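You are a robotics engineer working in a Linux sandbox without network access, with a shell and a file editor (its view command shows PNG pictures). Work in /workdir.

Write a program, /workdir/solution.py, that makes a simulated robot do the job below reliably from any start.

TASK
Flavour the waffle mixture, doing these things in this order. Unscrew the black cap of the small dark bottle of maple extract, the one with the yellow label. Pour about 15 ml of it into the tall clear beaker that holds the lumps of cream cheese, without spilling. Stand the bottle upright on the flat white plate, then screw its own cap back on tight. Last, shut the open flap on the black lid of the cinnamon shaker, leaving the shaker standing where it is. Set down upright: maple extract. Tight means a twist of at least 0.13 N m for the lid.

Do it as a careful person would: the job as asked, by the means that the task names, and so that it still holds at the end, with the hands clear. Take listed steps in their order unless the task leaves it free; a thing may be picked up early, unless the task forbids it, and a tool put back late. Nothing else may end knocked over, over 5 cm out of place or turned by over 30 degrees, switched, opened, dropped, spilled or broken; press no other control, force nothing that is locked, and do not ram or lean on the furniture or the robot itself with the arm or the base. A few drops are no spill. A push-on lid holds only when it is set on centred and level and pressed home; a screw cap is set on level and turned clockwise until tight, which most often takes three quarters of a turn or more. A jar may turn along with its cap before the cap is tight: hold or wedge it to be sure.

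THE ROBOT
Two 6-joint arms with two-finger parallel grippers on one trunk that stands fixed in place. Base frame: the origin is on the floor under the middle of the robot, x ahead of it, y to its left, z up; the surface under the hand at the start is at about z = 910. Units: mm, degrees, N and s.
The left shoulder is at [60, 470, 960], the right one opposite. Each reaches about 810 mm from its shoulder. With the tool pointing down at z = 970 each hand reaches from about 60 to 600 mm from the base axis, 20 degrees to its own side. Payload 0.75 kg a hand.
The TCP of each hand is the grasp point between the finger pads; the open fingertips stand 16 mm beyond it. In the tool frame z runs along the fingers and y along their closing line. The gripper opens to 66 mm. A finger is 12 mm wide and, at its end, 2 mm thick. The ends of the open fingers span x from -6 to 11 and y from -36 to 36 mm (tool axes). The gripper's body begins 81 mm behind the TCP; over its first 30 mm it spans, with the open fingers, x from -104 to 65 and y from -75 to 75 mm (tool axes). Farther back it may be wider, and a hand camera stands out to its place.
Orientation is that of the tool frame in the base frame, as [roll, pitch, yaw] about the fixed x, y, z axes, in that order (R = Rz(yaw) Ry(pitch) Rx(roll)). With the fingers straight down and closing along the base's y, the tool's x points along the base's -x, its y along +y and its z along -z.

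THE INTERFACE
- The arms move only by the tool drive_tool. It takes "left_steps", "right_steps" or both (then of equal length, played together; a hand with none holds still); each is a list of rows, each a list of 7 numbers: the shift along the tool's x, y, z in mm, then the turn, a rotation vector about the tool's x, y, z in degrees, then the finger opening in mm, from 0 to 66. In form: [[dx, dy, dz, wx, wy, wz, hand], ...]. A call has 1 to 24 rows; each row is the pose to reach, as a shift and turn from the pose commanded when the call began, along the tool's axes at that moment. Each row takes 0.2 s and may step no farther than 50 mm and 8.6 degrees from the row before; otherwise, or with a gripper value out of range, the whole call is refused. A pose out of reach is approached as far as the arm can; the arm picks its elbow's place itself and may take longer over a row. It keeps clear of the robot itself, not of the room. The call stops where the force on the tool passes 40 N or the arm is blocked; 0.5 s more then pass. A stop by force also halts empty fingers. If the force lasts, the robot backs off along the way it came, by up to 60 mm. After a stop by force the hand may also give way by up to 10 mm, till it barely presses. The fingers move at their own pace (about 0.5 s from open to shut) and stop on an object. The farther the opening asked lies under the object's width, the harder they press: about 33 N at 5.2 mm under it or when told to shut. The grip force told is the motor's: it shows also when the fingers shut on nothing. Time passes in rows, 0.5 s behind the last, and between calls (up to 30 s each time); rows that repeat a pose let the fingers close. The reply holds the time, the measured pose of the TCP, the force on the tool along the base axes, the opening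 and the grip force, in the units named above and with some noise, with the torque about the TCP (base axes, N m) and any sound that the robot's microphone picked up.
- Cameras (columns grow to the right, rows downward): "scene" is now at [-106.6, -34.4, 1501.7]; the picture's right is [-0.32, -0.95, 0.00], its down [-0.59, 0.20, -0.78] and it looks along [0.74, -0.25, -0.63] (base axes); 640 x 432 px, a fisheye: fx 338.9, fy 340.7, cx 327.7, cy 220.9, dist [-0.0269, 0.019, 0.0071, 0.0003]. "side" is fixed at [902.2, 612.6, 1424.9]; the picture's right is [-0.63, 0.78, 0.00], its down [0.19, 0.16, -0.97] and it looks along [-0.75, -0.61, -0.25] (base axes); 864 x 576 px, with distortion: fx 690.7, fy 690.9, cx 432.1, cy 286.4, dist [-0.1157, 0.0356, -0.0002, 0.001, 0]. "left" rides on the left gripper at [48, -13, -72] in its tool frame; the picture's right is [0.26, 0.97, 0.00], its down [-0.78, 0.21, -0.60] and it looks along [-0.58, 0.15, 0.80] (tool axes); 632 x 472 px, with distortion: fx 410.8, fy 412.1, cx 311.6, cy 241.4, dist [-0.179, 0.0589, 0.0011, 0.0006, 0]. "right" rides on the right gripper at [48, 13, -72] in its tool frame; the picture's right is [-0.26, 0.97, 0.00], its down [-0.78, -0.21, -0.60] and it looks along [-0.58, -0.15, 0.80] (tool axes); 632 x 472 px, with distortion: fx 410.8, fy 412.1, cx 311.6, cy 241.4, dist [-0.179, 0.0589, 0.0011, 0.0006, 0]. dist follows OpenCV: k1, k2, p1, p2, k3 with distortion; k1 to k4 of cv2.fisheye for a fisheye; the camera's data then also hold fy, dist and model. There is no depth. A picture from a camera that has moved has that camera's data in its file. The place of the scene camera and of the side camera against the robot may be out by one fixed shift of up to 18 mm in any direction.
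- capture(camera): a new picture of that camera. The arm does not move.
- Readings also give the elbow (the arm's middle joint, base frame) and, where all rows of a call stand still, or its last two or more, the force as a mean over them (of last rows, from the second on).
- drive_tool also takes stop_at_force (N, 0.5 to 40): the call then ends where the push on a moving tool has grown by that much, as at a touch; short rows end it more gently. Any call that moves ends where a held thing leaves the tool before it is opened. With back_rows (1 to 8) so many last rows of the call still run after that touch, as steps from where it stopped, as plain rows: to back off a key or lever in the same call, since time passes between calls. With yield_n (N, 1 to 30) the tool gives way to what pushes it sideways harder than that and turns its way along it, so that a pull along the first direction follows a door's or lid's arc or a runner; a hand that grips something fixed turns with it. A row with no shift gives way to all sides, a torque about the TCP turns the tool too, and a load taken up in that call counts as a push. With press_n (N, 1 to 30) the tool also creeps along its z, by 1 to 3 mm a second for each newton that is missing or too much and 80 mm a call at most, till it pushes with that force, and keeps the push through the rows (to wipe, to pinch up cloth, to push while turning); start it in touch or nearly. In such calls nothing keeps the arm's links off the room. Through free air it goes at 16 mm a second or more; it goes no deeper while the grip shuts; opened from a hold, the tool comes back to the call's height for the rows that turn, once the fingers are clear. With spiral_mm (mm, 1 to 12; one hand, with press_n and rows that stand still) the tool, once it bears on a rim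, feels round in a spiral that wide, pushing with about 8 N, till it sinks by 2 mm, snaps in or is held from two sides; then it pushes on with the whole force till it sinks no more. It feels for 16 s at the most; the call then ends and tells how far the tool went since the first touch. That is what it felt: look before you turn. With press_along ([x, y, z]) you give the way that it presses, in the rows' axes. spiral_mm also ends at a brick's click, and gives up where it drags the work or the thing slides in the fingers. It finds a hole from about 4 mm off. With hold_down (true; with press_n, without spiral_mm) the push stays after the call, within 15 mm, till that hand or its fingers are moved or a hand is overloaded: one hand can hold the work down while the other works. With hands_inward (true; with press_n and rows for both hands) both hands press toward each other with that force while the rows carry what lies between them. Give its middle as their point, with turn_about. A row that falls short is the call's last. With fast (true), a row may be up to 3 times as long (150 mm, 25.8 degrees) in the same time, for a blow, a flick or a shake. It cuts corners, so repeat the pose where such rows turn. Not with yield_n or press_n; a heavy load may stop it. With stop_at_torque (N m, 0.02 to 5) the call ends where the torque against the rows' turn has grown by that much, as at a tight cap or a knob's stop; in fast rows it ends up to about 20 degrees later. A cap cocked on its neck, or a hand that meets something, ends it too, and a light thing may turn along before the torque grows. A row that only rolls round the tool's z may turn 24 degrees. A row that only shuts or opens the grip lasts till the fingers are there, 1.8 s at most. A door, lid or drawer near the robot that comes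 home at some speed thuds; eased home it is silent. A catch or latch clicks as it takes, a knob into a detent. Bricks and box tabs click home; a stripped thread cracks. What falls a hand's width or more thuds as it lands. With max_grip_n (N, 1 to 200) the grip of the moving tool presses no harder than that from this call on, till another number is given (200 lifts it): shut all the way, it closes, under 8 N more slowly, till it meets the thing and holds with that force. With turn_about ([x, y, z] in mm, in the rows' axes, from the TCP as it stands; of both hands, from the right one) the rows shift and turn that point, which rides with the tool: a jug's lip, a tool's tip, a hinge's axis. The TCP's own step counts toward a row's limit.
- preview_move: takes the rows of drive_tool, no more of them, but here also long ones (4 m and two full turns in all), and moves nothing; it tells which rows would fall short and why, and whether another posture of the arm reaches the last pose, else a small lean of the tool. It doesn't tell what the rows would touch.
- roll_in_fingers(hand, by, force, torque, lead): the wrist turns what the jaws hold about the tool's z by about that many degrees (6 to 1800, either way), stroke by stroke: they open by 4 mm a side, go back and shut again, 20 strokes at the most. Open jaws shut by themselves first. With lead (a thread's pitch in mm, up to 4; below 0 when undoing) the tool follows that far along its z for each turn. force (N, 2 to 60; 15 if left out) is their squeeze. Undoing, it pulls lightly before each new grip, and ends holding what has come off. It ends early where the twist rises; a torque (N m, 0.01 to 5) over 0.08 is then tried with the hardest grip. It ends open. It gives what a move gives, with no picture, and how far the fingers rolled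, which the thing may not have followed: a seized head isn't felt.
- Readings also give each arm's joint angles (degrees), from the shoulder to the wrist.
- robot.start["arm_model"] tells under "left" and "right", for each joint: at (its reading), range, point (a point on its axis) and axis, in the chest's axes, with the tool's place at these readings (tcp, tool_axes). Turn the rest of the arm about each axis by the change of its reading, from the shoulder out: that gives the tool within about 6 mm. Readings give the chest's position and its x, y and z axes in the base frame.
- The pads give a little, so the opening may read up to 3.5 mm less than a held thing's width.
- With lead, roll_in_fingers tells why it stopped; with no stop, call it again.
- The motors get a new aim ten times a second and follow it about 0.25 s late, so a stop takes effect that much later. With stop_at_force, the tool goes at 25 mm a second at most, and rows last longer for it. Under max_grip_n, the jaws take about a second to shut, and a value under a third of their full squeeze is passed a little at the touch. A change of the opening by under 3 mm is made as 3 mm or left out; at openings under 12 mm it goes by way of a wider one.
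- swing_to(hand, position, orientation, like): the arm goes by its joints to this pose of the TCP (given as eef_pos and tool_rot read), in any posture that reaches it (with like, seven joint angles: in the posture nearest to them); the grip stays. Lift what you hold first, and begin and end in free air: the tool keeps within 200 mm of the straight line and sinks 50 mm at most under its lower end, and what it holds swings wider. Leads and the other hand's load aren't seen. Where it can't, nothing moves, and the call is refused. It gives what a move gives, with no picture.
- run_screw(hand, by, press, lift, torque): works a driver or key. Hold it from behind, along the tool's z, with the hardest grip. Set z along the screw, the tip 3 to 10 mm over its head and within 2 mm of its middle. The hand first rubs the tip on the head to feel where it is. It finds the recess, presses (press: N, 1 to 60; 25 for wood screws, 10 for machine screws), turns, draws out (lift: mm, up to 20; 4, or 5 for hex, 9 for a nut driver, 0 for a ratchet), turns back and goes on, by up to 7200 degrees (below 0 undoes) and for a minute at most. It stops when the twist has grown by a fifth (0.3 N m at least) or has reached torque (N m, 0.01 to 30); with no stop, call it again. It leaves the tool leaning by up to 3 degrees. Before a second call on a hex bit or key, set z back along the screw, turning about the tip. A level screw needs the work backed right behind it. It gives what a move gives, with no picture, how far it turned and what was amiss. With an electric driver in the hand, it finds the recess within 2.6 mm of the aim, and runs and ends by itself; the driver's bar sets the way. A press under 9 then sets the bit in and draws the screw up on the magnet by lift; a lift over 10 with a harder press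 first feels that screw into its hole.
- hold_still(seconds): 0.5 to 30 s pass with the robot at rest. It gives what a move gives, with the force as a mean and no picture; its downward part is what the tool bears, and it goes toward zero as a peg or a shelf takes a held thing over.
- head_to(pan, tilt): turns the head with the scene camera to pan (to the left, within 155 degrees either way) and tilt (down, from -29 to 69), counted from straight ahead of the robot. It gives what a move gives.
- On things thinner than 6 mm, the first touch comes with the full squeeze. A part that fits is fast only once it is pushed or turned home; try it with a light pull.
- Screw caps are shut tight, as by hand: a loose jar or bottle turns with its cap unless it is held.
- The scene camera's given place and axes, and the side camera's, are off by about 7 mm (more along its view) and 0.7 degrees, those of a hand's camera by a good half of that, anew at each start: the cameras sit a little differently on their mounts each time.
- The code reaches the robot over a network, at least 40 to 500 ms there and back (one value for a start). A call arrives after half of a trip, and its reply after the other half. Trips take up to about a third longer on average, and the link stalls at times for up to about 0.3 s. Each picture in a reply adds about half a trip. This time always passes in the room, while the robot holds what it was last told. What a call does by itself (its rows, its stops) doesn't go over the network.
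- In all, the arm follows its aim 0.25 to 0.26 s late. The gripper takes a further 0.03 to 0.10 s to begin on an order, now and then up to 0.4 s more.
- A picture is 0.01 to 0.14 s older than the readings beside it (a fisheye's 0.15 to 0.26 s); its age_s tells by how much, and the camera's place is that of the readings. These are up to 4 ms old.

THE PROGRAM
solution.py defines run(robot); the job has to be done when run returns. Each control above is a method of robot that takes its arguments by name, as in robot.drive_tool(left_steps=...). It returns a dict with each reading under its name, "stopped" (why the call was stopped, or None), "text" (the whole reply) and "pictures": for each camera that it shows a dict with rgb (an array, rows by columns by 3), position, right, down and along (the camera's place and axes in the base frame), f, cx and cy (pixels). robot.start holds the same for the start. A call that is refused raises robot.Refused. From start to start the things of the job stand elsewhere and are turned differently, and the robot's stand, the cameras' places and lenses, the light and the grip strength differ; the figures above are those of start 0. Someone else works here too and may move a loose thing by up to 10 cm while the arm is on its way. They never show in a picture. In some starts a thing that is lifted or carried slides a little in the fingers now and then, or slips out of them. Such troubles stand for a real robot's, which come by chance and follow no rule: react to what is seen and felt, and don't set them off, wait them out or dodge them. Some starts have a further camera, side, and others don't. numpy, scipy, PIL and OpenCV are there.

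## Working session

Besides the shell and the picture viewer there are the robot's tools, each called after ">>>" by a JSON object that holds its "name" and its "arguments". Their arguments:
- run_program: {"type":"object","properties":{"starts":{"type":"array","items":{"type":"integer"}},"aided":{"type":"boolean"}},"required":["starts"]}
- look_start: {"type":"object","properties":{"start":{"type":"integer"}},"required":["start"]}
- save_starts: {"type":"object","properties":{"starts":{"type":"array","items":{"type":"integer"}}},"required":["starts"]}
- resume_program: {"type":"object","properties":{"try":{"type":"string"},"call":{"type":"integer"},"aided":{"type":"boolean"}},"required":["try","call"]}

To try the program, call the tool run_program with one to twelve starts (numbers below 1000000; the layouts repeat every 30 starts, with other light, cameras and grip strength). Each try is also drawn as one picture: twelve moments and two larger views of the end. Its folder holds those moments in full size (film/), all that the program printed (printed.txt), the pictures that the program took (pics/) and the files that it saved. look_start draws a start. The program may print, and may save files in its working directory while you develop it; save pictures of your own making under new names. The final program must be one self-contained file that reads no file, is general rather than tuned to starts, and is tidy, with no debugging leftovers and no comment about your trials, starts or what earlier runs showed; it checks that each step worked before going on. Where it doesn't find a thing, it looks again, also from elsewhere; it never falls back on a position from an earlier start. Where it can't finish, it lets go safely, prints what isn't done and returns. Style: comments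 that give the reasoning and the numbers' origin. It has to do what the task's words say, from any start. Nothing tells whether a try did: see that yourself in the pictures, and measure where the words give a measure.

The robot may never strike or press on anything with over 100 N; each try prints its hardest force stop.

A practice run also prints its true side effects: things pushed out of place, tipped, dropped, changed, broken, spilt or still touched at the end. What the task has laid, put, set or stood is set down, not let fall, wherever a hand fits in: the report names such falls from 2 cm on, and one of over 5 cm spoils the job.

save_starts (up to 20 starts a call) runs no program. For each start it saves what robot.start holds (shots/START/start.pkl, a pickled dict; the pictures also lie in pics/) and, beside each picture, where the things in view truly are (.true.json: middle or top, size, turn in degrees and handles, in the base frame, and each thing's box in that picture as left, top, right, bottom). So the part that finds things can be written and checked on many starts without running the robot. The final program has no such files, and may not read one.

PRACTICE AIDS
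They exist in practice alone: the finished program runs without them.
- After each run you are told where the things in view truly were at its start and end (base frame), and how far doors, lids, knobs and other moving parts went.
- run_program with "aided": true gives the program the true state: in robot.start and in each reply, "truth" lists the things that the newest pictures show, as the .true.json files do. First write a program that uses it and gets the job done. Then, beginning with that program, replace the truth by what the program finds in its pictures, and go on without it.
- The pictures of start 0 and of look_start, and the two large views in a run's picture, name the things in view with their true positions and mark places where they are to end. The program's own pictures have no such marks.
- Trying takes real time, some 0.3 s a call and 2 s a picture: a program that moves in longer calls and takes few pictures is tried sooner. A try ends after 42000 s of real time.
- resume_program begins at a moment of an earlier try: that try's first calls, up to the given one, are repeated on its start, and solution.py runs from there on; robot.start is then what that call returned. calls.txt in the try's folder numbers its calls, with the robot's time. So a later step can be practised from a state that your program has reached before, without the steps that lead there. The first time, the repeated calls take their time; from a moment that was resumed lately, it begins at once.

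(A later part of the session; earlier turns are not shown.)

```bash
cd /workdir; cat src/f_cap.py
```

```text
    # ---- back to the right hand and onto the plate

    def hand_back(self):
        """Both arms return to the postures in which the cap came off, where the right hand has the
        neck between its open fingers and sees what is left to correct."""
        right = self.right
        self.back_to_station()
        neck, down = right.forward(self.station[right])[:2]
        bottle = Found(neck - (TOP_GRIP + 4) * UP, UP, 1.0)  # an unscrewed cap stands 4 mm higher
        self.travel(right, neck + 65 * UP, down, self.station[right], [(*neck[:2], 40, neck[2])])
        right.go(neck + 10 * UP, down, speed=60)
        for _ in range(3):
            bottle = self.centre_on(UNCAPPED, bottle, BOTTLE_HEIGHT + 6)
            right.roll_to(-CROSSED)
            right.go(bottle.point(CARRY_GRIP), right.axes, within=2, speed=50)
            right.set_fingers(0)
            if right.holds(2 * BOTTLE_RADIUS):
                self.hang(bottle)
                self.release(self.left)
                return self.look_at_load()
            right.set_fingers(OPEN)
            self.withdraw(BOTTLE_HEIGHT + 12 - CARRY_GRIP)
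            right.roll_to(UNWOUND)
        raise Trouble("the right hand cannot take the bottle back")

    def plate_spot(self, foot):
        """The plate's middle; if that is at the end of the hand's reach, a nearer part of its floor."""
        inward = flat(self.right.shoulder - foot)
        return at_height(foot + unit(inward) * np.clip(norm(inward) - 490, 0, 25), COUNTER + PLATE_FLOOR)

    def look_at_plate(self):
        self.survey("plate")
        foot = self.place("plate")
        if norm(flat(foot - self.right.tcp)) < 60:
            rim = self.right.look().find(PLATE_RIM, foot, 30, lean=1, rise=10)
            foot = rim.foot if rim.score > 0.35 else foot
        return self.plate_spot(foot)

    def stand_on_plate(self):
        self.hand_back()
        stood = self.set_down(self.plate_spot(self.place("plate")), self.look_at_plate)
        # With empty fingers the whole bottle shows: its height, and by its lean the wrist's own.
        self.right.go(stood + UP * (BOTTLE_HEIGHT + 12), self.right.axes, speed=80)
        self.right.roll_to(UNWOUND)
        self.stood = self.centre_on(UNCAPPED, Found(stood, UP, 1.0), BOTTLE_HEIGHT + 6, standing=True).foot
        self.withdraw(45)

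    # ---- the cap goes back on

    def seek(self, name, shape, near, height, roll, **doubt):
        """Find a thing from above with the right hand's camera, all round if it has been moved."""
        arm = self.right
        for reach, turn in ((25, roll), (130, 0), (130, 120), (130, -120)):
            axes = self.down(near, turn)
            rise = next((h for h in range(60, 0, -10) if reach > 25
                         and arm.posture(near + UP * (height + h), axes) is not None), 0)
            self.travel(arm, near + UP * (height + rise), axes, also=capped_at(self.stood), speed=120)
            found = arm.look().find(shape, near, reach, **doubt)
            if found.score > 0.2:
                return found
        raise Trouble(f"cannot find the {name} again")

    def cap_depth(self):
        """How far the held cap's rim seems to be beyond the TCP. The line of sight to its top is
        surer than the distance, so it is cut with the tool's axis."""
        arm = self.right
        cap = arm.in_room(self.hanging)
        cap = arm.in_hand(arm.look().find(CAP_TOP, cap.foot - 4 * UP, 3, cap.axis, lean=2, rise=10))
        if cap.score < 0.25:
            return self.hanging.foot[2] + self.cap_error
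        sight = cap.point(CAP_HEIGHT) - arm.eye
        return arm.eye[2] - sight[2] * (arm.eye[:2] @ sight[:2]) / (sight[:2] @ sight[:2]) + CAP_HEIGHT

    def pick_cap(self):
        """Two grips, a quarter turn apart, slide the cap onto the axis that the wrist rolls about."""
        arm = self.right
        for _ in range(4):
            cap = self.seek("cap", CAP, self.cap, 90, 0, lean=2, rise=12)
            self.cap = at_height(cap.foot, self.cap[2])
            if norm(flat(cap.foot - arm.tcp)) > 25:
                continue
            axes = self.down(cap.foot)
            arm.go(cap.foot + 45 * UP, axes, within=2, speed=80)
            cap = arm.look().find(CAP, cap.foot, 10, lean=1, rise=6)
            if cap.score < 0.3:
                continue
            arm.descend(cap.foot + UP * CAP_GRIP, axes, within=1.5, speed=40)
            arm.set_fingers(0)
            if arm.holds(CAP_WIDTH):
                arm.set_fingers(CAP_WIDTH + 10)
                arm.roll_to(arm.order[5] - 90)
                arm.set_fingers(0)
            if arm.holds(CAP_WIDTH):
                self.hang_cap(arm.tcp[2] - cap.foot[2])
                self.cap_error = self.cap_depth() - self.hanging.foot[2]
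                arm.go(arm.tcp + 20 * UP, arm.axes, within=10, speed=50)
                arm.go(arm.tcp + 50 * UP, arm.axes, within=10, speed=80)
                return arm.check_hold(CAP_WIDTH)
            arm.set_fingers(OPEN)
        raise Trouble("cannot pick the cap up")

    def find_mouth(self):
        """With the cap hovering over it, and the wrist rolled as it will be to set the cap on, since
        the hand sags toward its heavy side. The cap hides the neck, so the bottle's height and lean
        are taken as known. Also notes whether the cap has slid in the fingers."""
        arm, height = self.right, BOTTLE_HEIGHT + CAP_HEIGHT + 25
        for _ in range(5):
            bottle = self.seek("bottle", UNCAPPED, self.stood, height, UNWOUND, lean=0.1, rise=0.2)
            self.stood = at_height(bottle.foot, self.stood[2])
            if norm(flat(bottle.foot - arm.tcp)) < 6:
                break
        arm.check_hold(CAP_WIDTH)
        self.hang_cap(self.cap_depth() - self.cap_error)
        return self.stood + BOTTLE_HEIGHT * UP

    def set_cap_on(self):
        """The cap has little over a millimetre of play. Where it lands on the lip, it is lifted and
        tried beside; it is on when it has sunk over the neck, which it does by 12 mm."""
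        arm = self.right
        # A honeycomb of places from the middle outward, and farther along the camera's line of sight.
        nudges = np.array(sorted(([1.9 * (i + j / 2), 1.65 * j, 0] for i in range(-3, 4) for j in range(-2, 3)),
                                 key=lambda nudge: math.hypot(0.7 * nudge[0], nudge[1])))
        for count in (7, 15, 15, 15):
            mouth = self.find_mouth()
            axes, depth = self.down(mouth, UNWOUND), self.hanging.foot[2]
            for nudge in nudges[:count] @ axes.T:
                landing = arm.needed(mouth + nudge + depth * UP, axes)
                arm.go(*arm.on_arc(landing, 16), within=3, speed=40)
                arm.sink_to(mouth[2] + depth + 6)
                over = max(arm.tcp[2] - depth - mouth[2], 4)
                arm.trim(*arm.on_arc(landing, over), 0.6)
                arm.lower(over + 16, by_shoulder=True)
                if mouth[2] + depth - arm.tcp[2] > 6:
                    return arm.set_fingers(OPEN)
            arm.go(*arm.on_arc(landing, 25), within=5, speed=40)
        raise Trouble("the cap does not go onto the neck")

    def screw_stroke(self, force):
        """Turn clockwise while pressing down, then let go. Tells whether the twist was 0.15 N m or
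        more over 160 degrees; a cap that still runs on its thread takes 0.05 at most."""
        arm = self.right
        resting, twists, tight = arm.order, [], False
        for _ in range(4):
            arm.bear_down(force)
        while arm.order[5] < WOUND - 1 and not tight:
            if arm.bear_down(force, min(40, WOUND - arm.order[5])):
                twists.append(arm.read("wrist_torque")[2])
            tight = len(twists) > 3 and np.mean(twists[-4:]) > 0.15
        arm.drive(np.r_[resting[:5], arm.joints[5]], speed=40)
        arm.set_fingers(OPEN)
        return tight

    def screw_tight(self):
        """The left hand seldom reaches the plate. Pressed onto it with 30 N, the bottle slips only
        at about 0.2 N m, so a cap that takes it along is tight. The first stroke is a light one."""
        arm = self.right
        for force in (12, PRESS, PRESS, PRESS, PRESS):
            arm.roll_to(UNWOUND)
            self.stood = self.centre_on(CAPPED, Found(self.stood, UP, 1.0), TOP_GRIP, standing=True).foot
            arm.set_fingers(0)
            if self.screw_stroke(force) and force == PRESS:
                return
        raise Trouble("the cap does not tighten")

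    def fetch_cap(self):
        for _ in range(3):
            try:
                self.pick_cap()
                return self.set_cap_on()
            except Lost:  # it will lie under the place where the hand stopped
                self.cap = at_height(self.right.tcp, COUNTER)
                self.right.set_fingers(OPEN)
        raise Trouble("the cap keeps slipping from the fingers")

    def cap_bottle(self):
        self.fetch_cap()
        self.screw_tight()
        self.withdraw(45)
        self.see_bottle(CAPPED, Found(self.stood, UP, 1.0), standing=True)
        self.go_home(self.right, capped_at(self.stood))
```

```bash
cd /workdir; cat src/c_arm.py
```

```text
# -------------------------------------------------------------------------------------- arms

JOINTS = [0, 1, 3, 4, 5, 6]  # of the seven readings, the third is a joint that these arms lack
OPEN = 66.0
# Spheres (x, y, z, radius) in tool axes round the given gripper body, its camera and the wrist.
HAND = [(0, -52, -101, 25), (0, 52, -101, 25), (0, 0, -105, 30), (-42, 0, -108, 30),
        (-76, 0, -108, 32), (50, 0, -92, 30), (0, 0, -145, 45), (0, 0, -195, 45)]


class Link:
    """The robot, with its newest readings kept at hand."""

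    def __init__(self, robot):
        self.robot, self.last, self.heard = robot, robot.start, set()

    def call(self, name, **arguments):
        reply = getattr(self.robot, name)(**arguments)
        if "clock" in reply:
            self.last = reply
        for line in reply["text"].splitlines():
            if line.startswith("heard"):
                self.heard.update(sound for sound in ("click", "thud") if sound in line)
        return reply

    def look(self, camera):
        return View(self.call("capture", camera=camera)["pictures"][camera])


class Arm:
    """One arm. It is commanded in its joints, through rows that follow the joints' path, so that
    the wrist's roll and the elbow never take a surprising way round."""

    def __init__(self, link, side):
        self.link, self.side = link, side
        model = link.robot.start["arm_model"][side]
        chest = np.array(link.last["chest position"], float)
        chest_axes = np.array(link.last["chest axes"], float)
        self.zero = np.array(model["at"], float)[JOINTS]
        self.limits = np.array(model["range"], float)[JOINTS]
        self.pivots = chest + np.array(model["point"], float)[JOINTS] @ chest_axes
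        self.hinges = unit(np.array(model["axis"], float)[JOINTS] @ chest_axes)
        self.tool = (chest + np.array(model["tcp"], float) @ chest_axes,
                     Rotation.from_matrix((np.array(model["tool_axes"], float) @ chest_axes).T).as_matrix())
        self.shoulder = self.pivots[1]
        self.askew = np.zeros(6)  # how far each joint truly stands beyond its reading
        self.order = self.joints  # the joint angles last commanded
        # By how much the order has to lead each joint as its angle falls (row 0) or grows
        # (row 1). Only the shoulder, lifting the arm, sticks by much; the rest is learnt.
        self.lead = np.array([[-0.2, -1.5, -0.3, 0, -0.2, 0], [0.2, 0, 0, 0, 0, 0]])
        self.opening = OPEN  # as last commanded
        camera = View(link.robot.start["pictures"][side])
        self.eye, self.eye_axes = (camera.eye - self.tcp) @ self.axes, camera.axes @ self.axes
        self.eye_trust = 0.5
        self.load = []  # spheres like HAND, round what the fingers hold

    def read(self, name):
        return self.link.last[f"{self.side}_{name}"]

    @property
    def joints(self):
        """The joint readings, sharpened by the tool's reading, which is the steadier."""
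        axes = Rotation.from_euler("xyz", self.read("tool_rot"), degrees=True).as_matrix()
        rough = np.array(self.read("joint angles"))[JOINTS]
        return self.solve(np.array(self.read("eef_pos")), axes, rough, 4, 10)[0] + self.askew

    @property
    def tcp(self):
        return self.forward(self.joints)[0]

    @property
    def axes(self):
        return self.forward(self.joints)[1]

    @property
    def gap(self):
        return self.read("finger_gap")

    def azimuth(self, point):
        return bearing(point - self.shoulder)

    def look(self):
        """The camera is up to 10 mm off its given place. The open fingers, which it has in view,
        tell by how much, as soon as they stand out against something pale."""
        view, tcp, axes = self.link.look(self.side), self.tcp, self.axes
        view.eye, view.axes = tcp + axes @ self.eye, self.eye_axes @ axes.T
        if self.gap > OPEN - 2 and self.eye_trust < 0.93:
            offset, score = view.finger_offset(tcp, axes, self.gap)
            if score > self.eye_trust:
                self.eye, self.eye_trust = self.eye - offset, score
                view.eye = tcp + axes @ self.eye
        view.hide_fingers(tcp, axes, self.gap)
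        return view

    def in_hand(self, thing):
        return Found((thing.foot - self.tcp) @ self.axes, thing.axis @ self.axes, thing.score)

    def in_room(self, thing):
        return Found(self.tcp + self.axes @ thing.foot, self.axes @ thing.axis, thing.score)

    def plumb(self, standing):
        """What stands on the counter is upright, so its seeming lean is the wrist's unread one.
        Takes that into account from now on, and gives the thing's place anew."""
        seen, hinges = self.in_hand(standing), self.forward(self.joints)[3]
        change = np.zeros(6)
        change[3:5] = np.linalg.lstsq(hinges[3:5, :2].T, vector(between(standing.axis, UP))[:2], rcond=0.3)[0]
        self.askew, self.order = self.askew + change, self.order + change
        return self.in_room(seen)

    def forward(self, joints):
        """The tool's place and axes, and each joint's pivot and hinge, for one posture or many."""
        steps = matrix((self.hinges * (joints - self.zero)[..., None]).reshape(-1, 3))
        steps = np.moveaxis(steps.reshape(joints.shape + (3, 3)), -3, 0)
        turn, shift, pivots, hinges = np.eye(3), 0.0, [], []
        for pivot, hinge, step in zip(self.pivots, self.hinges, steps):
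            shift = shift + turn @ pivot
            turn = turn @ step
            pivots.append(shift + 0 * turn[..., 0])
            hinges.append(turn @ hinge)
            shift = shift - turn @ pivot
        return turn @ self.tool[0] + shift, turn @ self.tool[1], np.stack(pivots, -2), np.stack(hinges, -2)

    def solve(self, tcp, axes, joints, rounds=40, damping=4, lever=200, free=1):
        """Damped least squares from the given joints, of which only the free ones move.
        A radian of the tool's turn counts as lever mm; 200 is the hand's length."""
        for _ in range(rounds):
            place, turn, pivots, hinges = self.forward(joints)
            error = np.r_[tcp - place, lever * np.radians(vector(axes @ turn.T))]
            if norm(error) < 0.02:
                break
            slopes = np.vstack([np.cross(hinges, place - pivots).T, lever * hinges.T]) * free
            step = np.degrees(slopes.T @ np.linalg.solve(slopes @ slopes.T + damping ** 2 * np.eye(6), error))
            joints = joints + step / max(1, np.abs(step).max() / 20)
        return joints, norm(error)

    def posture(self, tcp, axes, near=None):
        """Elbow-up joint angles for a pose, with the wrist nearest to near's; None if out of reach."""
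        near = self.order if near is None else near
        wrist = tcp - 200 * axes[:, 2]
        turn = self.zero[0] + self.hinges[0, 2] * self.azimuth(wrist)
        joints, error = self.solve(tcp, axes, np.array([turn, 0, 95, 0, near[4], near[5]]))
        if abs(joints[5]) > 174:
            joints[5] -= math.copysign(360, joints[5])
        # The elbow is straight at 11 degrees; near that the arm cannot correct its sag.
        usable = (np.all((joints > self.limits[:, 0] + 1) & (joints < self.limits[:, 1] - 1))
                  and joints[2] > 24 and abs(joints[3]) < 80)
        return joints if error < 0.5 and usable else None

    def needed(self, tcp, axes, near=None):
        joints = self.posture(tcp, axes, near)
        if joints is None:
            raise Trouble(f"the {self.side} hand cannot reach {np.round(tcp).tolist()}")
        return joints

    def clearance(self, joints, obstacles):
        """Least distance of forearm, hand and load from upright cylinders (x, y, radius, top)."""
        tcp, axes, pivots, _ = self.forward(np.atleast_2d(joints))
        fingers = [(2, side * (self.gap / 2 + 0.8 * radius - 4), z, radius) for side in (-1, 1)
                   for z, radius in ((8, 10), (-14, 14), (-40, 18), (-66, 22))]
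        local = np.array(fingers + HAND + self.load, float)
        forearm = [pivots[:, [4]] + share * (pivots[:, [2]] - pivots[:, [4]]) for share in (0.2, 0.4, 0.6)]
        centres = np.concatenate([tcp[:, None] + local[:, :3] @ axes.transpose(0, 2, 1), *forearm], 1)
        obstacles = np.array(obstacles, float)
        aside = np.linalg.norm(centres[..., None, :2] - obstacles[:, :2], axis=-1) - obstacles[:, 2]
        above = centres[..., None, 2] - obstacles[:, 3]
        distance = np.where((aside > 0) & (above > 0), np.hypot(aside, above), np.maximum(aside, above))
        return (distance.min(-1) - np.r_[local[:, 3], 45, 45, 45]).min(-1)

    def drive(self, *waypoints, speed=150.0, turn=40.0, rest=0, **options):
        """Command a path through joint waypoints; speed in mm/s, turn in degrees/s."""
        path = [self.order]
        for goal in waypoints:
            places, turns = self.forward(np.linspace(path[-1], goal, 9))[:2]
            seconds = 8 * max(np.linalg.norm(np.diff(places, axis=0), axis=1).max() / speed,
                              np.linalg.norm(vector(turns[:-1].transpose(0, 2, 1) @ turns[1:]), axis=1).max() / turn)
            path += list(np.linspace(path[-1], goal, max(1, math.ceil(seconds / 0.2)) + 1)[1:])
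        path = np.array(path[1:] + [path[-1]] * rest)
        for first in range(0, len(path), 24):
            tcp, axes = self.forward(self.order - self.askew)[:2]
            places, turns = self.forward(path[first:first + 24] - self.askew)[:2]
            rows = np.column_stack([(places - tcp) @ axes, vector(axes.T @ turns), np.full(len(places), self.opening)])
            reply = self.link.call("drive_tool", **{f"{self.side}_steps": rows.tolist()}, **options)
            self.order = path[first:first + 24][-1]
            if self.fell_short(reply):
                return False
        return True

    def fell_short(self, reply):
        if not reply["stopped"] and "out of reach" not in reply["text"]:
            return False
        self.order = self.joints
        if "left the tool" in reply["text"]:
            raise Lost(f"the {self.side} hand has lost what it held")
        return True

    def move(self, *waypoints, **how):
        """Drive through free air, with the order leading each joint by what its friction needs."""
        now = self.joints
        change = waypoints[-1] - (now, *waypoints)[-2]
        way, moving = ((change > 0).astype(int), np.arange(6)), np.abs(change) > 0.02
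        lead = np.where(moving, self.lead[way], self.order - now)
        if not self.drive(*(joints + lead for joints in waypoints), **how):
            raise Trouble(f"the {self.side} arm was stopped on its way")
        self.lead[way] += moving * np.clip(self.order - self.joints - self.lead[way], -0.6, 0.6)

    def swing(self, joints, splits=2):
        """For moves that straighten the wrist on the way, where rows would stall. A swing for
        which the robot finds no way is made in halves."""
        tcp, axes = self.forward(joints - self.askew)[:2]
        try:
            reply = self.link.call("swing_to", hand=self.side, position=tcp.tolist(),
                                   orientation=Rotation.from_matrix(axes).as_euler("xyz", degrees=True).tolist(),
                                   like=np.insert(joints - self.askew, 2, 0).tolist())
        except self.link.robot.Refused:
            if not splits:
                raise
            self.swing((self.joints + joints) / 2, splits - 1)
            return self.swing(joints, splits - 1)
        self.order = np.array(joints)
        if self.fell_short(reply):
            raise Trouble(f"the {self.side} arm was stopped on its way")

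    def go(self, tcp, axes, within=4.0, **how):
        """Along a straight line to a pose nearby, and on to within so many mm of it."""
        start, joints, goal = self.tcp, self.joints, self.needed(tcp, axes)
        shares = np.linspace(0, 1, 2 + int(norm(tcp - start) / 60))[1:]
        on_way = joints + shares[:, None] * (goal - joints)
        self.move(*(self.solve(start + share * (tcp - start), self.forward(guess)[1], guess)[0]
                    for share, guess in zip(shares, on_way)), **how)
        self.trim(tcp, axes, within)

    def trim(self, tcp, axes, within):
        """The shoulder sticks too much for small steps, so these are left to the other joints and
        the last millimetres to the wrist, at the cost of a slight lean."""
        for _ in range(5):
            miss = tcp - self.tcp
            if norm(miss[:2]) < within and abs(miss[2]) < max(within, 2):
                break
            if norm(miss) > 5:
                self.move(self.solve(tcp, axes, self.joints)[0])
            else:
                arm = norm(miss[:2]) > 2.5 or abs(miss[2]) > max(within, 2)
                self.move(self.solve(tcp, axes, self.joints, 3, lever=40, free=[arm, 0, arm, 1, 1, 1])[0])

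    def travel(self, goal, obstacles, speed=150.0):
        """To a posture, 35 mm clear of everything where the two ends leave that much: the places
        of things and the hand's own are each good to about 15 mm."""
        start = self.joints

        def judge(vias):
            points = np.array([start, *vias, goal])
            path = np.concatenate([np.linspace(a, b, 16) for a, b in zip(points, points[1:])])
            clear = self.clearance(path, obstacles)
            strides = np.linalg.norm(np.diff(self.forward(path)[0], axis=0), axis=1)
            lawful = np.all((vias > self.limits[:, 0] + 1) & (vias < self.limits[:, 1] - 1) & (vias[:, [2]] > 24))
            return strides @ (1 + np.maximum(35 - clear[1:], 0) ** 2 / 20) if lawful else np.inf, clear

        vias = np.linspace(start, goal, 4)[1:3]
        cost, clear = judge(vias)
        enough = min(35, clear[0], clear[-1])
        direct = clear.min() > enough - 1
        random = np.random.default_rng(0)
        for spread in [] if direct else np.geomspace(25, 2, 300):
            # The wrist undoes what shoulder and elbow add to the pitch, so a load stays upright.
            a, b, c = random.normal(0, spread, (3, 2)) * (random.random(2) < 0.7)
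            other = vias + np.column_stack([a, b, c, 0 * a, -b - c, 0 * a])
            if (verdict := judge(other))[0] < cost:
                vias, (cost, clear) = other, verdict
        if clear.min() < min(15, enough - 5):
            raise Trouble(f"the {self.side} hand finds no clear way")
        route = [goal] if direct else [*vias, goal]
        if all(start[4] * joints[4] > 0 for joints in route):
            self.move(*route, speed=speed)
        else:
            for joints in route:
                self.swing(joints)

    def shift(self, offset, roll=0.0, **how):
        """Change the order as it stands, with no regard to friction: for moves in contact."""
        tcp, axes = self.forward(self.order)[:2]
        return self.drive(self.solve(tcp + offset, axes, self.order)[0] + self.rolled(roll), **how)

    def rolled(self, angle):
        """The change of the joints that rolls the tool about its z."""
        return np.r_[np.zeros(5), angle * np.sign(self.hinges[5] @ self.tool[1][:, 2])]

    def roll_to(self, joint_angle):
        self.drive(np.r_[self.order[:5], joint_angle], turn=110)

    def shoulder_step(self):
        """The change of the shoulder alone that lowers the hand by 1 mm. It moves on a slight arc,
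        but without the sideways scatter of the other joints' friction."""
        return np.array([0, math.degrees(1 / norm(flat(self.tcp - self.shoulder))), 0, 0, 0, 0])

    def on_arc(self, joints, height):
        """The pose, so much higher, from which the shoulder alone brings the hand to a posture."""
        return self.forward(joints - height * self.shoulder_step())[:2]

    def descend(self, tcp, axes, within, **how):
        """Like go, but true in height too, where trimming up and down overshoots by 4 mm."""
        self.go(*self.on_arc(self.needed(tcp, axes), 5), within, **how)
        self.sink_to(tcp[2] - 0.5)

    def sink_to(self, height):
        for _ in range(8):
            if self.tcp[2] < height + 1.5:
                break
            self.drive(self.order + min(self.tcp[2] - height, 6) * self.shoulder_step())

    def lower(self, most, by_shoulder=False):
        """Go on downward till something bears the hand, which then stays put and falls behind its
        order. 5 mm behind are about 6 N, and more than a free joint's scatter."""
        tcp, axes = self.forward(self.order)[:2]
        step = self.shoulder_step() if by_shoulder else self.solve(tcp - UP, axes, self.order)[0] - self.order
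        height, ordered, sunk = self.tcp[2], 0, [0]
        for count in range(int(most / 3) + 12):
            stuck = sunk[-1] < 1 and count < 5  # up to 15 mm of order go into breaking the shoulder free
            self.drive(self.order + 3 * step)
            sunk.append(height - self.tcp[2])
            ordered = sunk[-1] if stuck else ordered + 3
            if ordered - sunk[-1] > 5 and sunk[-1] - sunk[-3] < 1.5:
                self.drive(self.order - min(ordered - sunk[-1] - 2, 6) * step)
                return True
            if sunk[-1] > most:
                break
        return False

    def bear_down(self, force, roll=0.0):
        """One step toward pushing straight down with this force. Ordering a lower place would also
        push sideways, so each joint is wound up by its own share. They take about 4 N m to the
        degree; counting 6 keeps the steps from overshooting."""
        tcp, _, pivots, hinges = self.forward(self.joints)
        levers = np.cross(hinges, tcp - pivots) @ -UP / 1000
        missing = np.clip(force - self.read("force")[2], -12, 9)
        return self.drive(self.order + missing * levers / 6 + self.rolled(roll))

    def set_fingers(self, opening):
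        self.opening = opening
        self.drive(self.order, rest=2)
        if opening:
            self.load = []

    def holds(self, width):
        """The pads give, and the fingers bend round what lies deep between them."""
        return 0.78 * width < self.gap < width + 2

    def check_hold(self, width):
        if not self.holds(width):
            raise Lost(f"the {self.side} hand has lost what it held")
```

```bash
cd /workdir; cat src/d_job.py
```

```text
# --------------------------------------------------------------------------------------- job

# Each thing with the least score that it has in the scene camera's pictures.
THINGS = {"bottle": (CAPPED, 0.42), "beaker": (DISTANT_BEAKER, 0.35), "plate": (PLATE, 0.45),
          "shaker": (SHAKER, 0.45)}
MOVED = 130.0  # someone may move a thing by 100 mm; the rest is for the cameras' errors
HEAD = (-8.0, 47.0)  # pan and tilt that take in all that the arms can reach
CAP_WIDTH = 23.0
# The right TCP over the bottle's foot: to hold the cap as deep as the shoulder lets the fingertips
# go, and to carry the bottle by its body, where it can slide by 25 mm and still be held.
TOP_GRIP, CARRY_GRIP = 90.0, 45.0
BODY_GRIP = 22.0  # the same for the left hand, whose body then stays under the right one's
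FALLEN_GRIP = 52.0  # across a bottle that lies on its side; this leaves room for the left fingers
# The bottle's foot where the hands meet: between the shoulders and short of the counter, where
# nothing can be in the way.
STATION = np.array([110.0, -40.0, 995.0])
CARRY = 1000.0  # the height at which its foot clears what lies on the counter
# What lies about on the counter, as one vast cylinder: its side is the nearest that the edge comes.
CLUTTER = (9200.0, 0.0, 9000.0, COUNTER + 55)
WOUND, UNWOUND = 165.0, -165.0  # the right wrist's roll at either end of a stroke
CROSSED = 90.0  # and the roll, either way, at which the hands' fingers pass between each other
WRIST_DOWN, WRIST_UP = np.array([0, 0, 0, 0, 45, 0]), np.array([0, 0, 0, 0, -45, 0])
# The left TCP from the rim's middle while it pours. The mouth, 69 mm from the TCP, is then 15 mm
# short of the middle, as the stream curves onward, and the bottle stays 12 mm over the rim.
POUR_SIDE, POUR_HEIGHT, HOVER = 84.0, 42.0, 75.0
CAP_GRIP = 19.0  # TCP over the counter to pick the cap up, which leaves 3 mm under the fingertips
PRESS = 32.0  # as hard as the stop at 40 N allows, with the joints' friction in the reading
FINGERTIP = np.array([1.0, 0.0, 16.0])
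READY_ROLL = 35.0  # with the hand's pitch a tilt of 45 degrees; a full bottle runs from about 65


def capped_at(foot):
    """The standing bottle as an obstacle."""
    return [(*foot[:2], BOTTLE_RADIUS, foot[2] + CAPPED_HEIGHT)]


class Job:
    def __init__(self, robot):
        self.link = Link(robot)
        self.left, self.right = Arm(self.link, "left"), Arm(self.link, "right")
        self.home = {arm: arm.order for arm in (self.left, self.right)}
        self.seen = {}  # where the scene camera last saw each thing's foot
        self.bias = np.zeros(3)  # from there to where the right hand finds it
        self.spot = None  # a bare place on the counter
        self.hanging = self.held = None  # the load of the right and of the left hand, in its tool's axes
        self.cap = self.stood = None  # where the cap and the open bottle were set down
        self.cap_error = 0.0  # by how much the camera misjudges the cap's depth in the fingers
        self.station = None  # both arms' joints as the cap came off

    # ---- finding things

    def place(self, name):
        return self.seen[name] + self.bias

    def sight(self, view, name, sure=False, anywhere=False):
        """Note where a thing shows in a scene picture: near its last place, if it has one. Where a
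        hand may be hiding it, only a sure sighting counts."""
        shape, least = THINGS[name]

        def allowed(feet):
            """Within the arms' reach; this leaves out the white bowl and the bottles by the wall."""
            by_right_hand = np.linalg.norm((feet - self.right.shoulder)[..., :2], axis=-1) < 640
            ahead = np.linalg.norm(feet[..., :2], axis=-1) < 760
            return (feet[..., 0] > 200) & (by_right_hand | (ahead & (name != "plate")))

        region = (self.seen[name], MOVED) if name in self.seen and not anywhere else ([450, -180, COUNTER], 680)
        found = view.find(shape, *region, lean=0.5, rise=0, allowed=allowed)
        if name == "bottle" and found.score < least and not sure:  # before something black, only its label shows
            found, least = view.find(LABELLED, *region, lean=0.5, rise=0, allowed=allowed), 0.66
        if in_sight := found.score > (0.6 if sure else least) and allowed(found.foot):
            self.seen[name] = at_height(found.foot, COUNTER)
        return in_sight

    def survey(self, *needed):
        """Look for all things; for those needed, again with the head turned if they don't show."""
        view = self.link.look("scene")
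        missing = [name for name in THINGS if not self.sight(view, name, name not in needed) and name in needed]
        for pan, tilt in ((20, 5), (-20, -8), (0, 0)) if missing else ():
            self.turn_head(pan, tilt)
            other = self.link.look("scene")
            missing = [name for name in missing if not self.sight(other, name, anywhere=True)]
        if missing:
            raise Trouble(f"cannot find the {missing[0]}")
        return view

    def turn_head(self, pan, tilt):
        self.link.call("head_to", pan=HEAD[0] + pan, tilt=HEAD[1] + tilt)
        self.link.call("hold_still", seconds=0.5)  # its pictures are up to 0.26 s old

    def tall_things(self):
        return [(*self.place("beaker")[:2], BEAKER_RADIUS, COUNTER + BEAKER_HEIGHT),
                (*self.place("shaker")[:2], SHAKER_RADIUS, COUNTER + SHAKER_HEIGHT + FLAP_LENGTH)]

    def travel(self, arm, tcp, axes, near=None, also=(), **how):
        arm.travel(arm.needed(tcp, axes, near), [CLUTTER, *self.tall_things(), *also], **how)

    def go_home(self, arm, also=()):
        arm.travel(self.home[arm], [CLUTTER, *self.tall_things(), *also])

    def bare_spot(self, view):
        """The place in easy reach of the right hand with the most plain, pale counter round it.
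        The spot chosen before stays while it has room for the open fingers."""
        x, y = np.meshgrid(np.arange(150, 700, 4.0), np.arange(-850, -50, 4.0))
        grid = np.stack([x, y, np.full_like(x, COUNTER)], -1)
        light = np.nan_to_num(view.at(view.light, grid - self.bias))
        plain = (light > 0.5) & (cv2.morphologyEx(light, cv2.MORPH_GRADIENT, np.ones((3, 3))) < 0.07)
        room = 4 * cv2.distanceTransform(np.pad(plain, 1).astype(np.uint8), cv2.DIST_L2, 5)[1:-1, 1:-1]
        # The rolling gripper sweeps 128 mm; it has to miss the beaker and a bottle on the plate.
        for name, berth in (("plate", 130), ("beaker", 170), ("shaker", 140)):
            room = np.minimum(room, np.linalg.norm(grid - self.place(name), axis=-1) - berth)
        if self.spot is None or room.flat[np.argmin(np.linalg.norm(grid - self.spot, axis=-1))] < 35:
            reach = np.linalg.norm((grid - self.right.shoulder)[..., :2], axis=-1)
            remote = np.abs(reach - 380) + 0.3 * np.linalg.norm(grid - self.place("plate"), axis=-1)
            worth = np.where((reach > 320) & (reach < 485), np.minimum(room, 80) - 0.05 * remote, 0)
            if worth.max() < 20:
                raise Trouble("no bare place on the counter")
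            self.spot = grid.reshape(-1, 3)[np.argmax(worth)]
        return self.spot

    # ---- the bottle in the right hand

    def down(self, point, roll=0.0):
        return aim(self.right.azimuth(point), 90, roll)

    def grasp_poses(self, foot, way):
        """For a way (pitch, swerve, roll, grip): the tool's axes, and two places to look from, on
        the camera's side, the grasp, and the lift, which draws in from the end of the reach. The
        middle of the pads, 8 mm beyond the TCP, meets the same height at any pitch."""
        pitch, swerve, roll, grip = way
        axes, inward = aim(self.right.azimuth(foot) + swerve, pitch, roll), flat(self.right.shoulder - foot)
        grasp = foot + UP * (grip - 8) - 8 * axes[:, 2]
        lifted = grasp + UP * (CARRY - COUNTER) + unit(inward) * np.clip(norm(inward) - 470, 0, 30)
        return axes, [grasp + axes @ [30, 0, -95], grasp + axes @ [10, 0, -45], grasp, lifted]

    def choose_grasp(self, foot, before):
        """Straight down and by the body if it can be; else pitched, turned or by the cap, as little
        as reach and room ask. Each drawback counts as so many mm of room."""
        arm, options = self.right, []
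        # Set down any flatter than this, the body grip would straighten the wrist.
        ways = [(pitch, swerve, 0, grip) for grip, flattest in ((CARRY_GRIP, 50), (TOP_GRIP, 40))
                for pitch in (75, 62, flattest) for swerve in range(-60, 61, 15)]
        for way in [(90, 0, roll, grip) for grip in (CARRY_GRIP, TOP_GRIP) for roll in range(-135, 136, 45)] + ways:
            pitch, swerve, roll, grip = way
            worth = 4 * (way == before) - (90 - pitch) / 5 - abs(swerve) / 15 - abs(roll) / 45 - 15 * (grip == TOP_GRIP)
            if options and worth + 35 < max(options)[0]:
                continue
            axes, places = self.grasp_poses(foot, way)
            postures = [arm.posture(tcp, axes, self.home[arm]) for tcp in places]
            if all(joints is not None and joints[2] > 36 and joints[4] > 15 for joints in postures):
                room = arm.clearance(np.array(postures), self.tall_things()).min()
                options.append((worth + min(room, 35), room, way))
        _, room, way = max(options, default=(0, 0, None))
        if room < 5:
            raise Trouble("no room or reach to take the bottle")
        return way

    def see_standing(self, foot, reach, rise):
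        found = self.right.look().find(CAPPED, foot, reach, rise=rise)
        if found.score < 0.15:
            raise Lost("the bottle is not where it was seen")
        return self.right.plumb(found)

    def close_in(self):
        """Bring the open fingers round the bottle, looking before each step. Gives the bottle and
        the way to take it."""
        arm, foot = self.right, self.place("bottle")
        way = self.choose_grasp(foot, None)
        for _ in range(5):
            axes, places = self.grasp_poses(foot, way)
            self.travel(arm, places[0], axes, self.home[arm], capped_at(foot))
            before = self.seen["bottle"], foot, way
            in_sight = self.sight(self.link.look("scene"), "bottle")
            if norm(self.seen["bottle"] - before[0]) > 15:
                foot = self.place("bottle")
                way = self.choose_grasp(foot, way)
                continue
            found = self.see_standing(foot, 50, 20)
            foot = at_height(found.foot, COUNTER)
            if not in_sight and norm(foot - before[1]) > 20:  # it may have been moved behind the hand
                self.go_home(arm, capped_at(foot))
                self.survey("bottle")
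            self.bias = foot - self.seen["bottle"]  # the cameras' difference holds for all things
            way = self.choose_grasp(foot, way)
            if norm(foot - before[1]) < 15 and way == before[2]:
                break
        else:
            raise Lost("the bottle's place keeps changing")
        for step, within in ((1, 3), (2, 1.5), (2, 1.5)):
            axes, places = self.grasp_poses(found.foot, way)
            if norm(places[step] - arm.tcp) < 2.5:
                break
            arm.go(places[step], axes, within, speed=80)
            found = self.see_standing(found.foot, 12, 12)
        if norm(flat(found.foot - self.place("bottle"))) < 20:
            self.bias = flat(found.foot - self.seen["bottle"])
        return found, way

    def see_bottle(self, shape, bottle, standing):
        """The bottle between the open right fingers, within 20 mm of where it is thought to be."""
        for _ in range(2):
            found = self.right.look().find(shape, bottle.foot, 20, bottle.axis, lean=5, rise=18)
            if found.score > 0.2:
                return self.right.plumb(found) if standing else found
        raise Trouble("the bottle is not between the right hand's fingers")

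    def centre_on(self, shape, bottle, grip, standing=False):
        """Bring the TCP onto the bottle's axis, so far over its foot, and the tool in line with it."""
        arm = self.right
        for moves_left in (3, 2, 1, 0):
            bottle = self.see_bottle(shape, bottle, standing)
            seen = arm.in_hand(bottle)
            miss = seen.point(grip)
            if not moves_left or (norm(miss[:2]) < 1.7 and abs(miss[2]) < 2.5 and norm(seen.axis[:2]) < 0.035):
                return bottle
            arm.descend(bottle.point(grip), between(arm.axes[:, 2], -bottle.axis) @ arm.axes, within=1.2, speed=40)

    def pick_bottle(self):
        """Gives the way that the bottle was taken."""
        arm = self.right
        self.seen.pop("bottle", None)  # the hand itself may have moved it
        self.survey("bottle")
        found, way = self.close_in()
        axes, (_, _, grasp, lifted) = self.grasp_poses(found.foot, way)
        width = CAP_WIDTH if way[3] == TOP_GRIP else 2 * BOTTLE_RADIUS
        arm.set_fingers(0)
        arm.check_hold(width)
        self.hang(found)
        arm.go(arm.tcp + 20 * UP + 5 * unit(flat(found.foot - self.place("beaker"))), axes, within=10, speed=50)
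        arm.go(lifted, axes, within=10, speed=80)
        if arm.holds(width) and self.look_at_load() < 6:
            return way
        if arm.gap > CAP_WIDTH / 2:  # it hangs too low to be carried, so it goes back
            arm.go(grasp + 65 * UP, axes, speed=80)
            arm.lower(80)
        raise Lost("the bottle has slid in the fingers")

    def look_at_load(self):
        """Notes how the bottle hangs in the right hand now, and tells how far it has slid."""
        believed = self.right.in_room(self.hanging)
        seen = self.right.look().find(LABELLED, believed.point(-10), 10, believed.axis, lean=4, rise=20)
        if seen.score < 0.3:
            return 0.0
        self.hang(seen)
        return (believed.foot - seen.foot) @ believed.axis

    def start_over(self):
        """Open the right hand and take it out of the scene camera's way."""
        arm = self.right
        arm.set_fingers(OPEN)
        floor = STATION[2] if norm(flat(arm.tcp - STATION)) < 60 else COUNTER
        if (low := floor + CAPPED_HEIGHT + 40 - arm.tcp[2]) > 0:
            self.withdraw(np.clip(low, 45, 90))
        self.go_home(arm)

    def hang(self, bottle):
        self.hanging = self.right.in_hand(bottle)
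        self.right.load = [(*self.hanging.point(height), 24) for height in (18, 48)]

    def hang_cap(self, below):
        self.hanging, self.right.load = Found(below * UP, -UP, 1.0), [(0, 0, 8, 14)]

    def set_down(self, spot, look_again):
        """Stand what the right hand holds on a spot, which look_again() tells anew from above it."""
        arm = self.right

        def pose(height):
            axes = self.down(spot) @ between(self.hanging.axis, -UP)
            return spot + UP * height - axes @ self.hanging.foot, axes

        for _ in range(4):
            height = next((h for h in range(90, 40, -10) if arm.posture(*pose(h)) is not None), 40)
            self.travel(arm, *pose(height), speed=120)
            spot, before = look_again(), spot
            if norm(spot - before) < 30:
                break
        else:
            raise Trouble("the place to set down on keeps changing")
        # The hand is truly up to 12 mm lower than it reads, and the load may have slid down.
        arm.go(*pose(28), speed=80)
        if not arm.lower(48):
            raise Trouble("found no ground to set down on")
        stood = arm.in_room(self.hanging).foot
        arm.set_fingers(OPEN)
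        return stood

    def set_aside(self):
        return self.set_down(self.spot, lambda: self.bare_spot(self.survey()))

    def withdraw(self, distance):
        self.right.go(self.right.tcp - distance * self.right.axes[:, 2], self.right.axes, within=10, speed=80)

    def see_fallen(self, near):
        """The bottle on its side, or None. From afar a standing one looks half like it."""
        view = self.link.look("scene")
        lying = view.find_lying(CAPPED, at_height(near, COUNTER + BOTTLE_RADIUS), 300)
        standing = view.find(CAPPED, at_height(lying.foot, COUNTER), 100, lean=0.5, rise=0)
        if lying.score < max(standing.score, THINGS["bottle"][1]):
            return None
        sight = lying.point(CAPPED.middle) - view.eye  # surer than the distance
        middle = view.eye + sight * (COUNTER + BOTTLE_RADIUS - view.eye[2]) / sight[2] + self.bias
        return Found(middle - CAPPED.middle * lying.axis, lying.axis, lying.score)

    def fetch_fallen(self, bottle):
        """Take it from above, across its body. Turned level, the hand then holds it upright."""
        arm = self.right

        def pose(height):
            grip = bottle.point(FALLEN_GRIP)
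            roll = (arm.azimuth(grip) - bearing(bottle.axis) + 180) % 360 - 180
            return grip + height * UP, self.down(grip, np.clip(roll, UNWOUND, WOUND))

        if arm.clearance(arm.needed(*pose(0)), self.tall_things()).min() < 0:
            raise Trouble("no room to take the fallen bottle")
        self.travel(arm, *pose(85))
        for height, reach in ((50, 50), (4, 12)):  # at 4 the fingertips are 8 mm over the counter
            bottle = arm.look().find_lying(CAPPED, bottle.point(CAPPED.middle), reach)
            if bottle.score < 0.3:
                raise Lost("the bottle does not lie where it was seen")
            axes = pose(height)[1] if height > 4 else arm.axes
            arm.descend(pose(height)[0], axes, within=2, speed=60)
        arm.set_fingers(0)
        arm.check_hold(2 * BOTTLE_RADIUS)
        self.hang(arm.in_room(Found(np.array([FALLEN_GRIP, 0, 4]), np.array([-1.0, 0, 0]), 1.0)))
        arm.go(arm.tcp + 70 * UP, axes, within=10, speed=80)
        self.reach_in(arm, STATION + FALLEN_GRIP * UP, aim(arm.azimuth(STATION), 0))
        arm.check_hold(2 * BOTTLE_RADIUS)

    def fetch_bottle(self):
        """The left hand can take a standing bottle only if the right one holds its body from
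        straight above. A bottle that allows no such grip is first moved to a better place."""
        self.turn_head(0, 0)
        self.bare_spot(self.survey(*THINGS))
        fallen = None
        for _ in range(10):
            try:
                if fallen:
                    return self.fetch_fallen(fallen)
                pitch, _, _, grip = self.pick_bottle()
                if pitch == 90 and grip == CARRY_GRIP:
                    self.travel(self.right, STATION + CARRY_GRIP * UP, self.down(STATION, CROSSED), speed=120)
                    return self.look_at_load()
                self.set_aside()
                self.withdraw(95)
            except Lost:
                lost_at = self.right.tcp
                self.start_over()
                fallen = self.see_fallen(lost_at)
        raise Trouble("cannot get hold of the bottle")

    # ---- two hands at the station

    def reach_in(self, arm, tcp, axes):
        """The wrist bends up for a level hand so near the shoulder. The arm turns first, folded."""
        ready = arm.needed(tcp, axes, WRIST_UP)
        arm.travel(np.r_[ready[0], self.home[arm][1:]], [CLUTTER, *self.tall_things()])
        arm.swing(ready)

    def release(self, arm):
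        """A level hand lets go, and leaves the way it came."""
        arm.set_fingers(OPEN)
        arm.go(arm.tcp - 100 * arm.axes[:, 2], arm.axes, within=10, speed=80)
        arm.swing(np.r_[arm.joints[0], self.home[arm][1:]])
        self.go_home(arm)

    def hand_to_left(self):
        left, right = self.left, self.right
        bottle = right.in_room(self.hanging)
        axes = aim(left.azimuth(STATION), 0)
        self.reach_in(left, bottle.point(BODY_GRIP) - 100 * axes[:, 2], axes)
        for back, reach in ((50, 50), (0, 12), (0, 8)):
            bottle = left.look().find(LABELLED, bottle.foot, reach, bottle.axis, lean=4, rise=reach)
            if bottle.score < 0.2:
                raise Trouble("the left hand cannot see the bottle")
            level = between(UP, bottle.axis) @ axes
            left.go(bottle.point(BODY_GRIP) - back * level[:, 2], level, within=4 if back else 2, speed=80)
        left.set_fingers(0)
        if not left.holds(2 * BOTTLE_RADIUS):
            raise Trouble("the left hand has missed the bottle")
        self.held = Found(np.array([BODY_GRIP, 0, 0]), np.array([-1.0, 0, 0]), 1.0)
        left.load = [(-height, 0, 0, 22) for height in (-4, 23, 50)]

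    def unscrew(self):
        left, right = self.left, self.right
        bottle = right.in_room(self.hanging)
        self.station = {left: left.joints,
                        right: right.needed(bottle.point(TOP_GRIP), self.down(STATION, UNWOUND), WRIST_DOWN)}
        if right.joints[4] < 0:  # it has brought a fallen bottle
            self.release(right)
            self.travel(right, bottle.point(TOP_GRIP + 65), self.down(STATION, CROSSED), also=capped_at(bottle.foot))
        right.set_fingers(OPEN)
        right.go(bottle.point(TOP_GRIP + 8), right.axes, speed=80)
        right.roll_to(WOUND)
        self.centre_on(CAPPED, bottle, TOP_GRIP)  # a grip off the roll's axis would wrench the bottle
        right.set_fingers(0)
        for _ in range(4):
            right.shift(2 * UP, UNWOUND - right.order[5], turn=50)
            self.station = {arm: arm.joints for arm in (left, right)}
            # A cap that is off lets the hands part; one still on its thread takes the bottle along.
            apart, order = right.tcp[2] - left.tcp[2], right.order
            right.go(right.tcp + 22 * UP, right.axes, within=30, speed=30)
            if right.tcp[2] - left.tcp[2] > apart + 13 and right.holds(CAP_WIDTH):
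                self.hang_cap(16)
                return left.check_hold(2 * BOTTLE_RADIUS)
            right.drive(order, speed=30)
            right.set_fingers(CAP_WIDTH + 15)
            right.roll_to(WOUND)
            right.set_fingers(0)
        raise Trouble("the cap does not come off")

    def park_cap(self):
        self.right.go(self.right.tcp + 30 * UP, self.right.axes, within=10)
        self.cap = at_height(self.set_aside(), COUNTER)
        self.withdraw(90)

    def open_bottle(self):
        self.fetch_bottle()
        self.hand_to_left()
        self.unscrew()
        self.park_cap()
```

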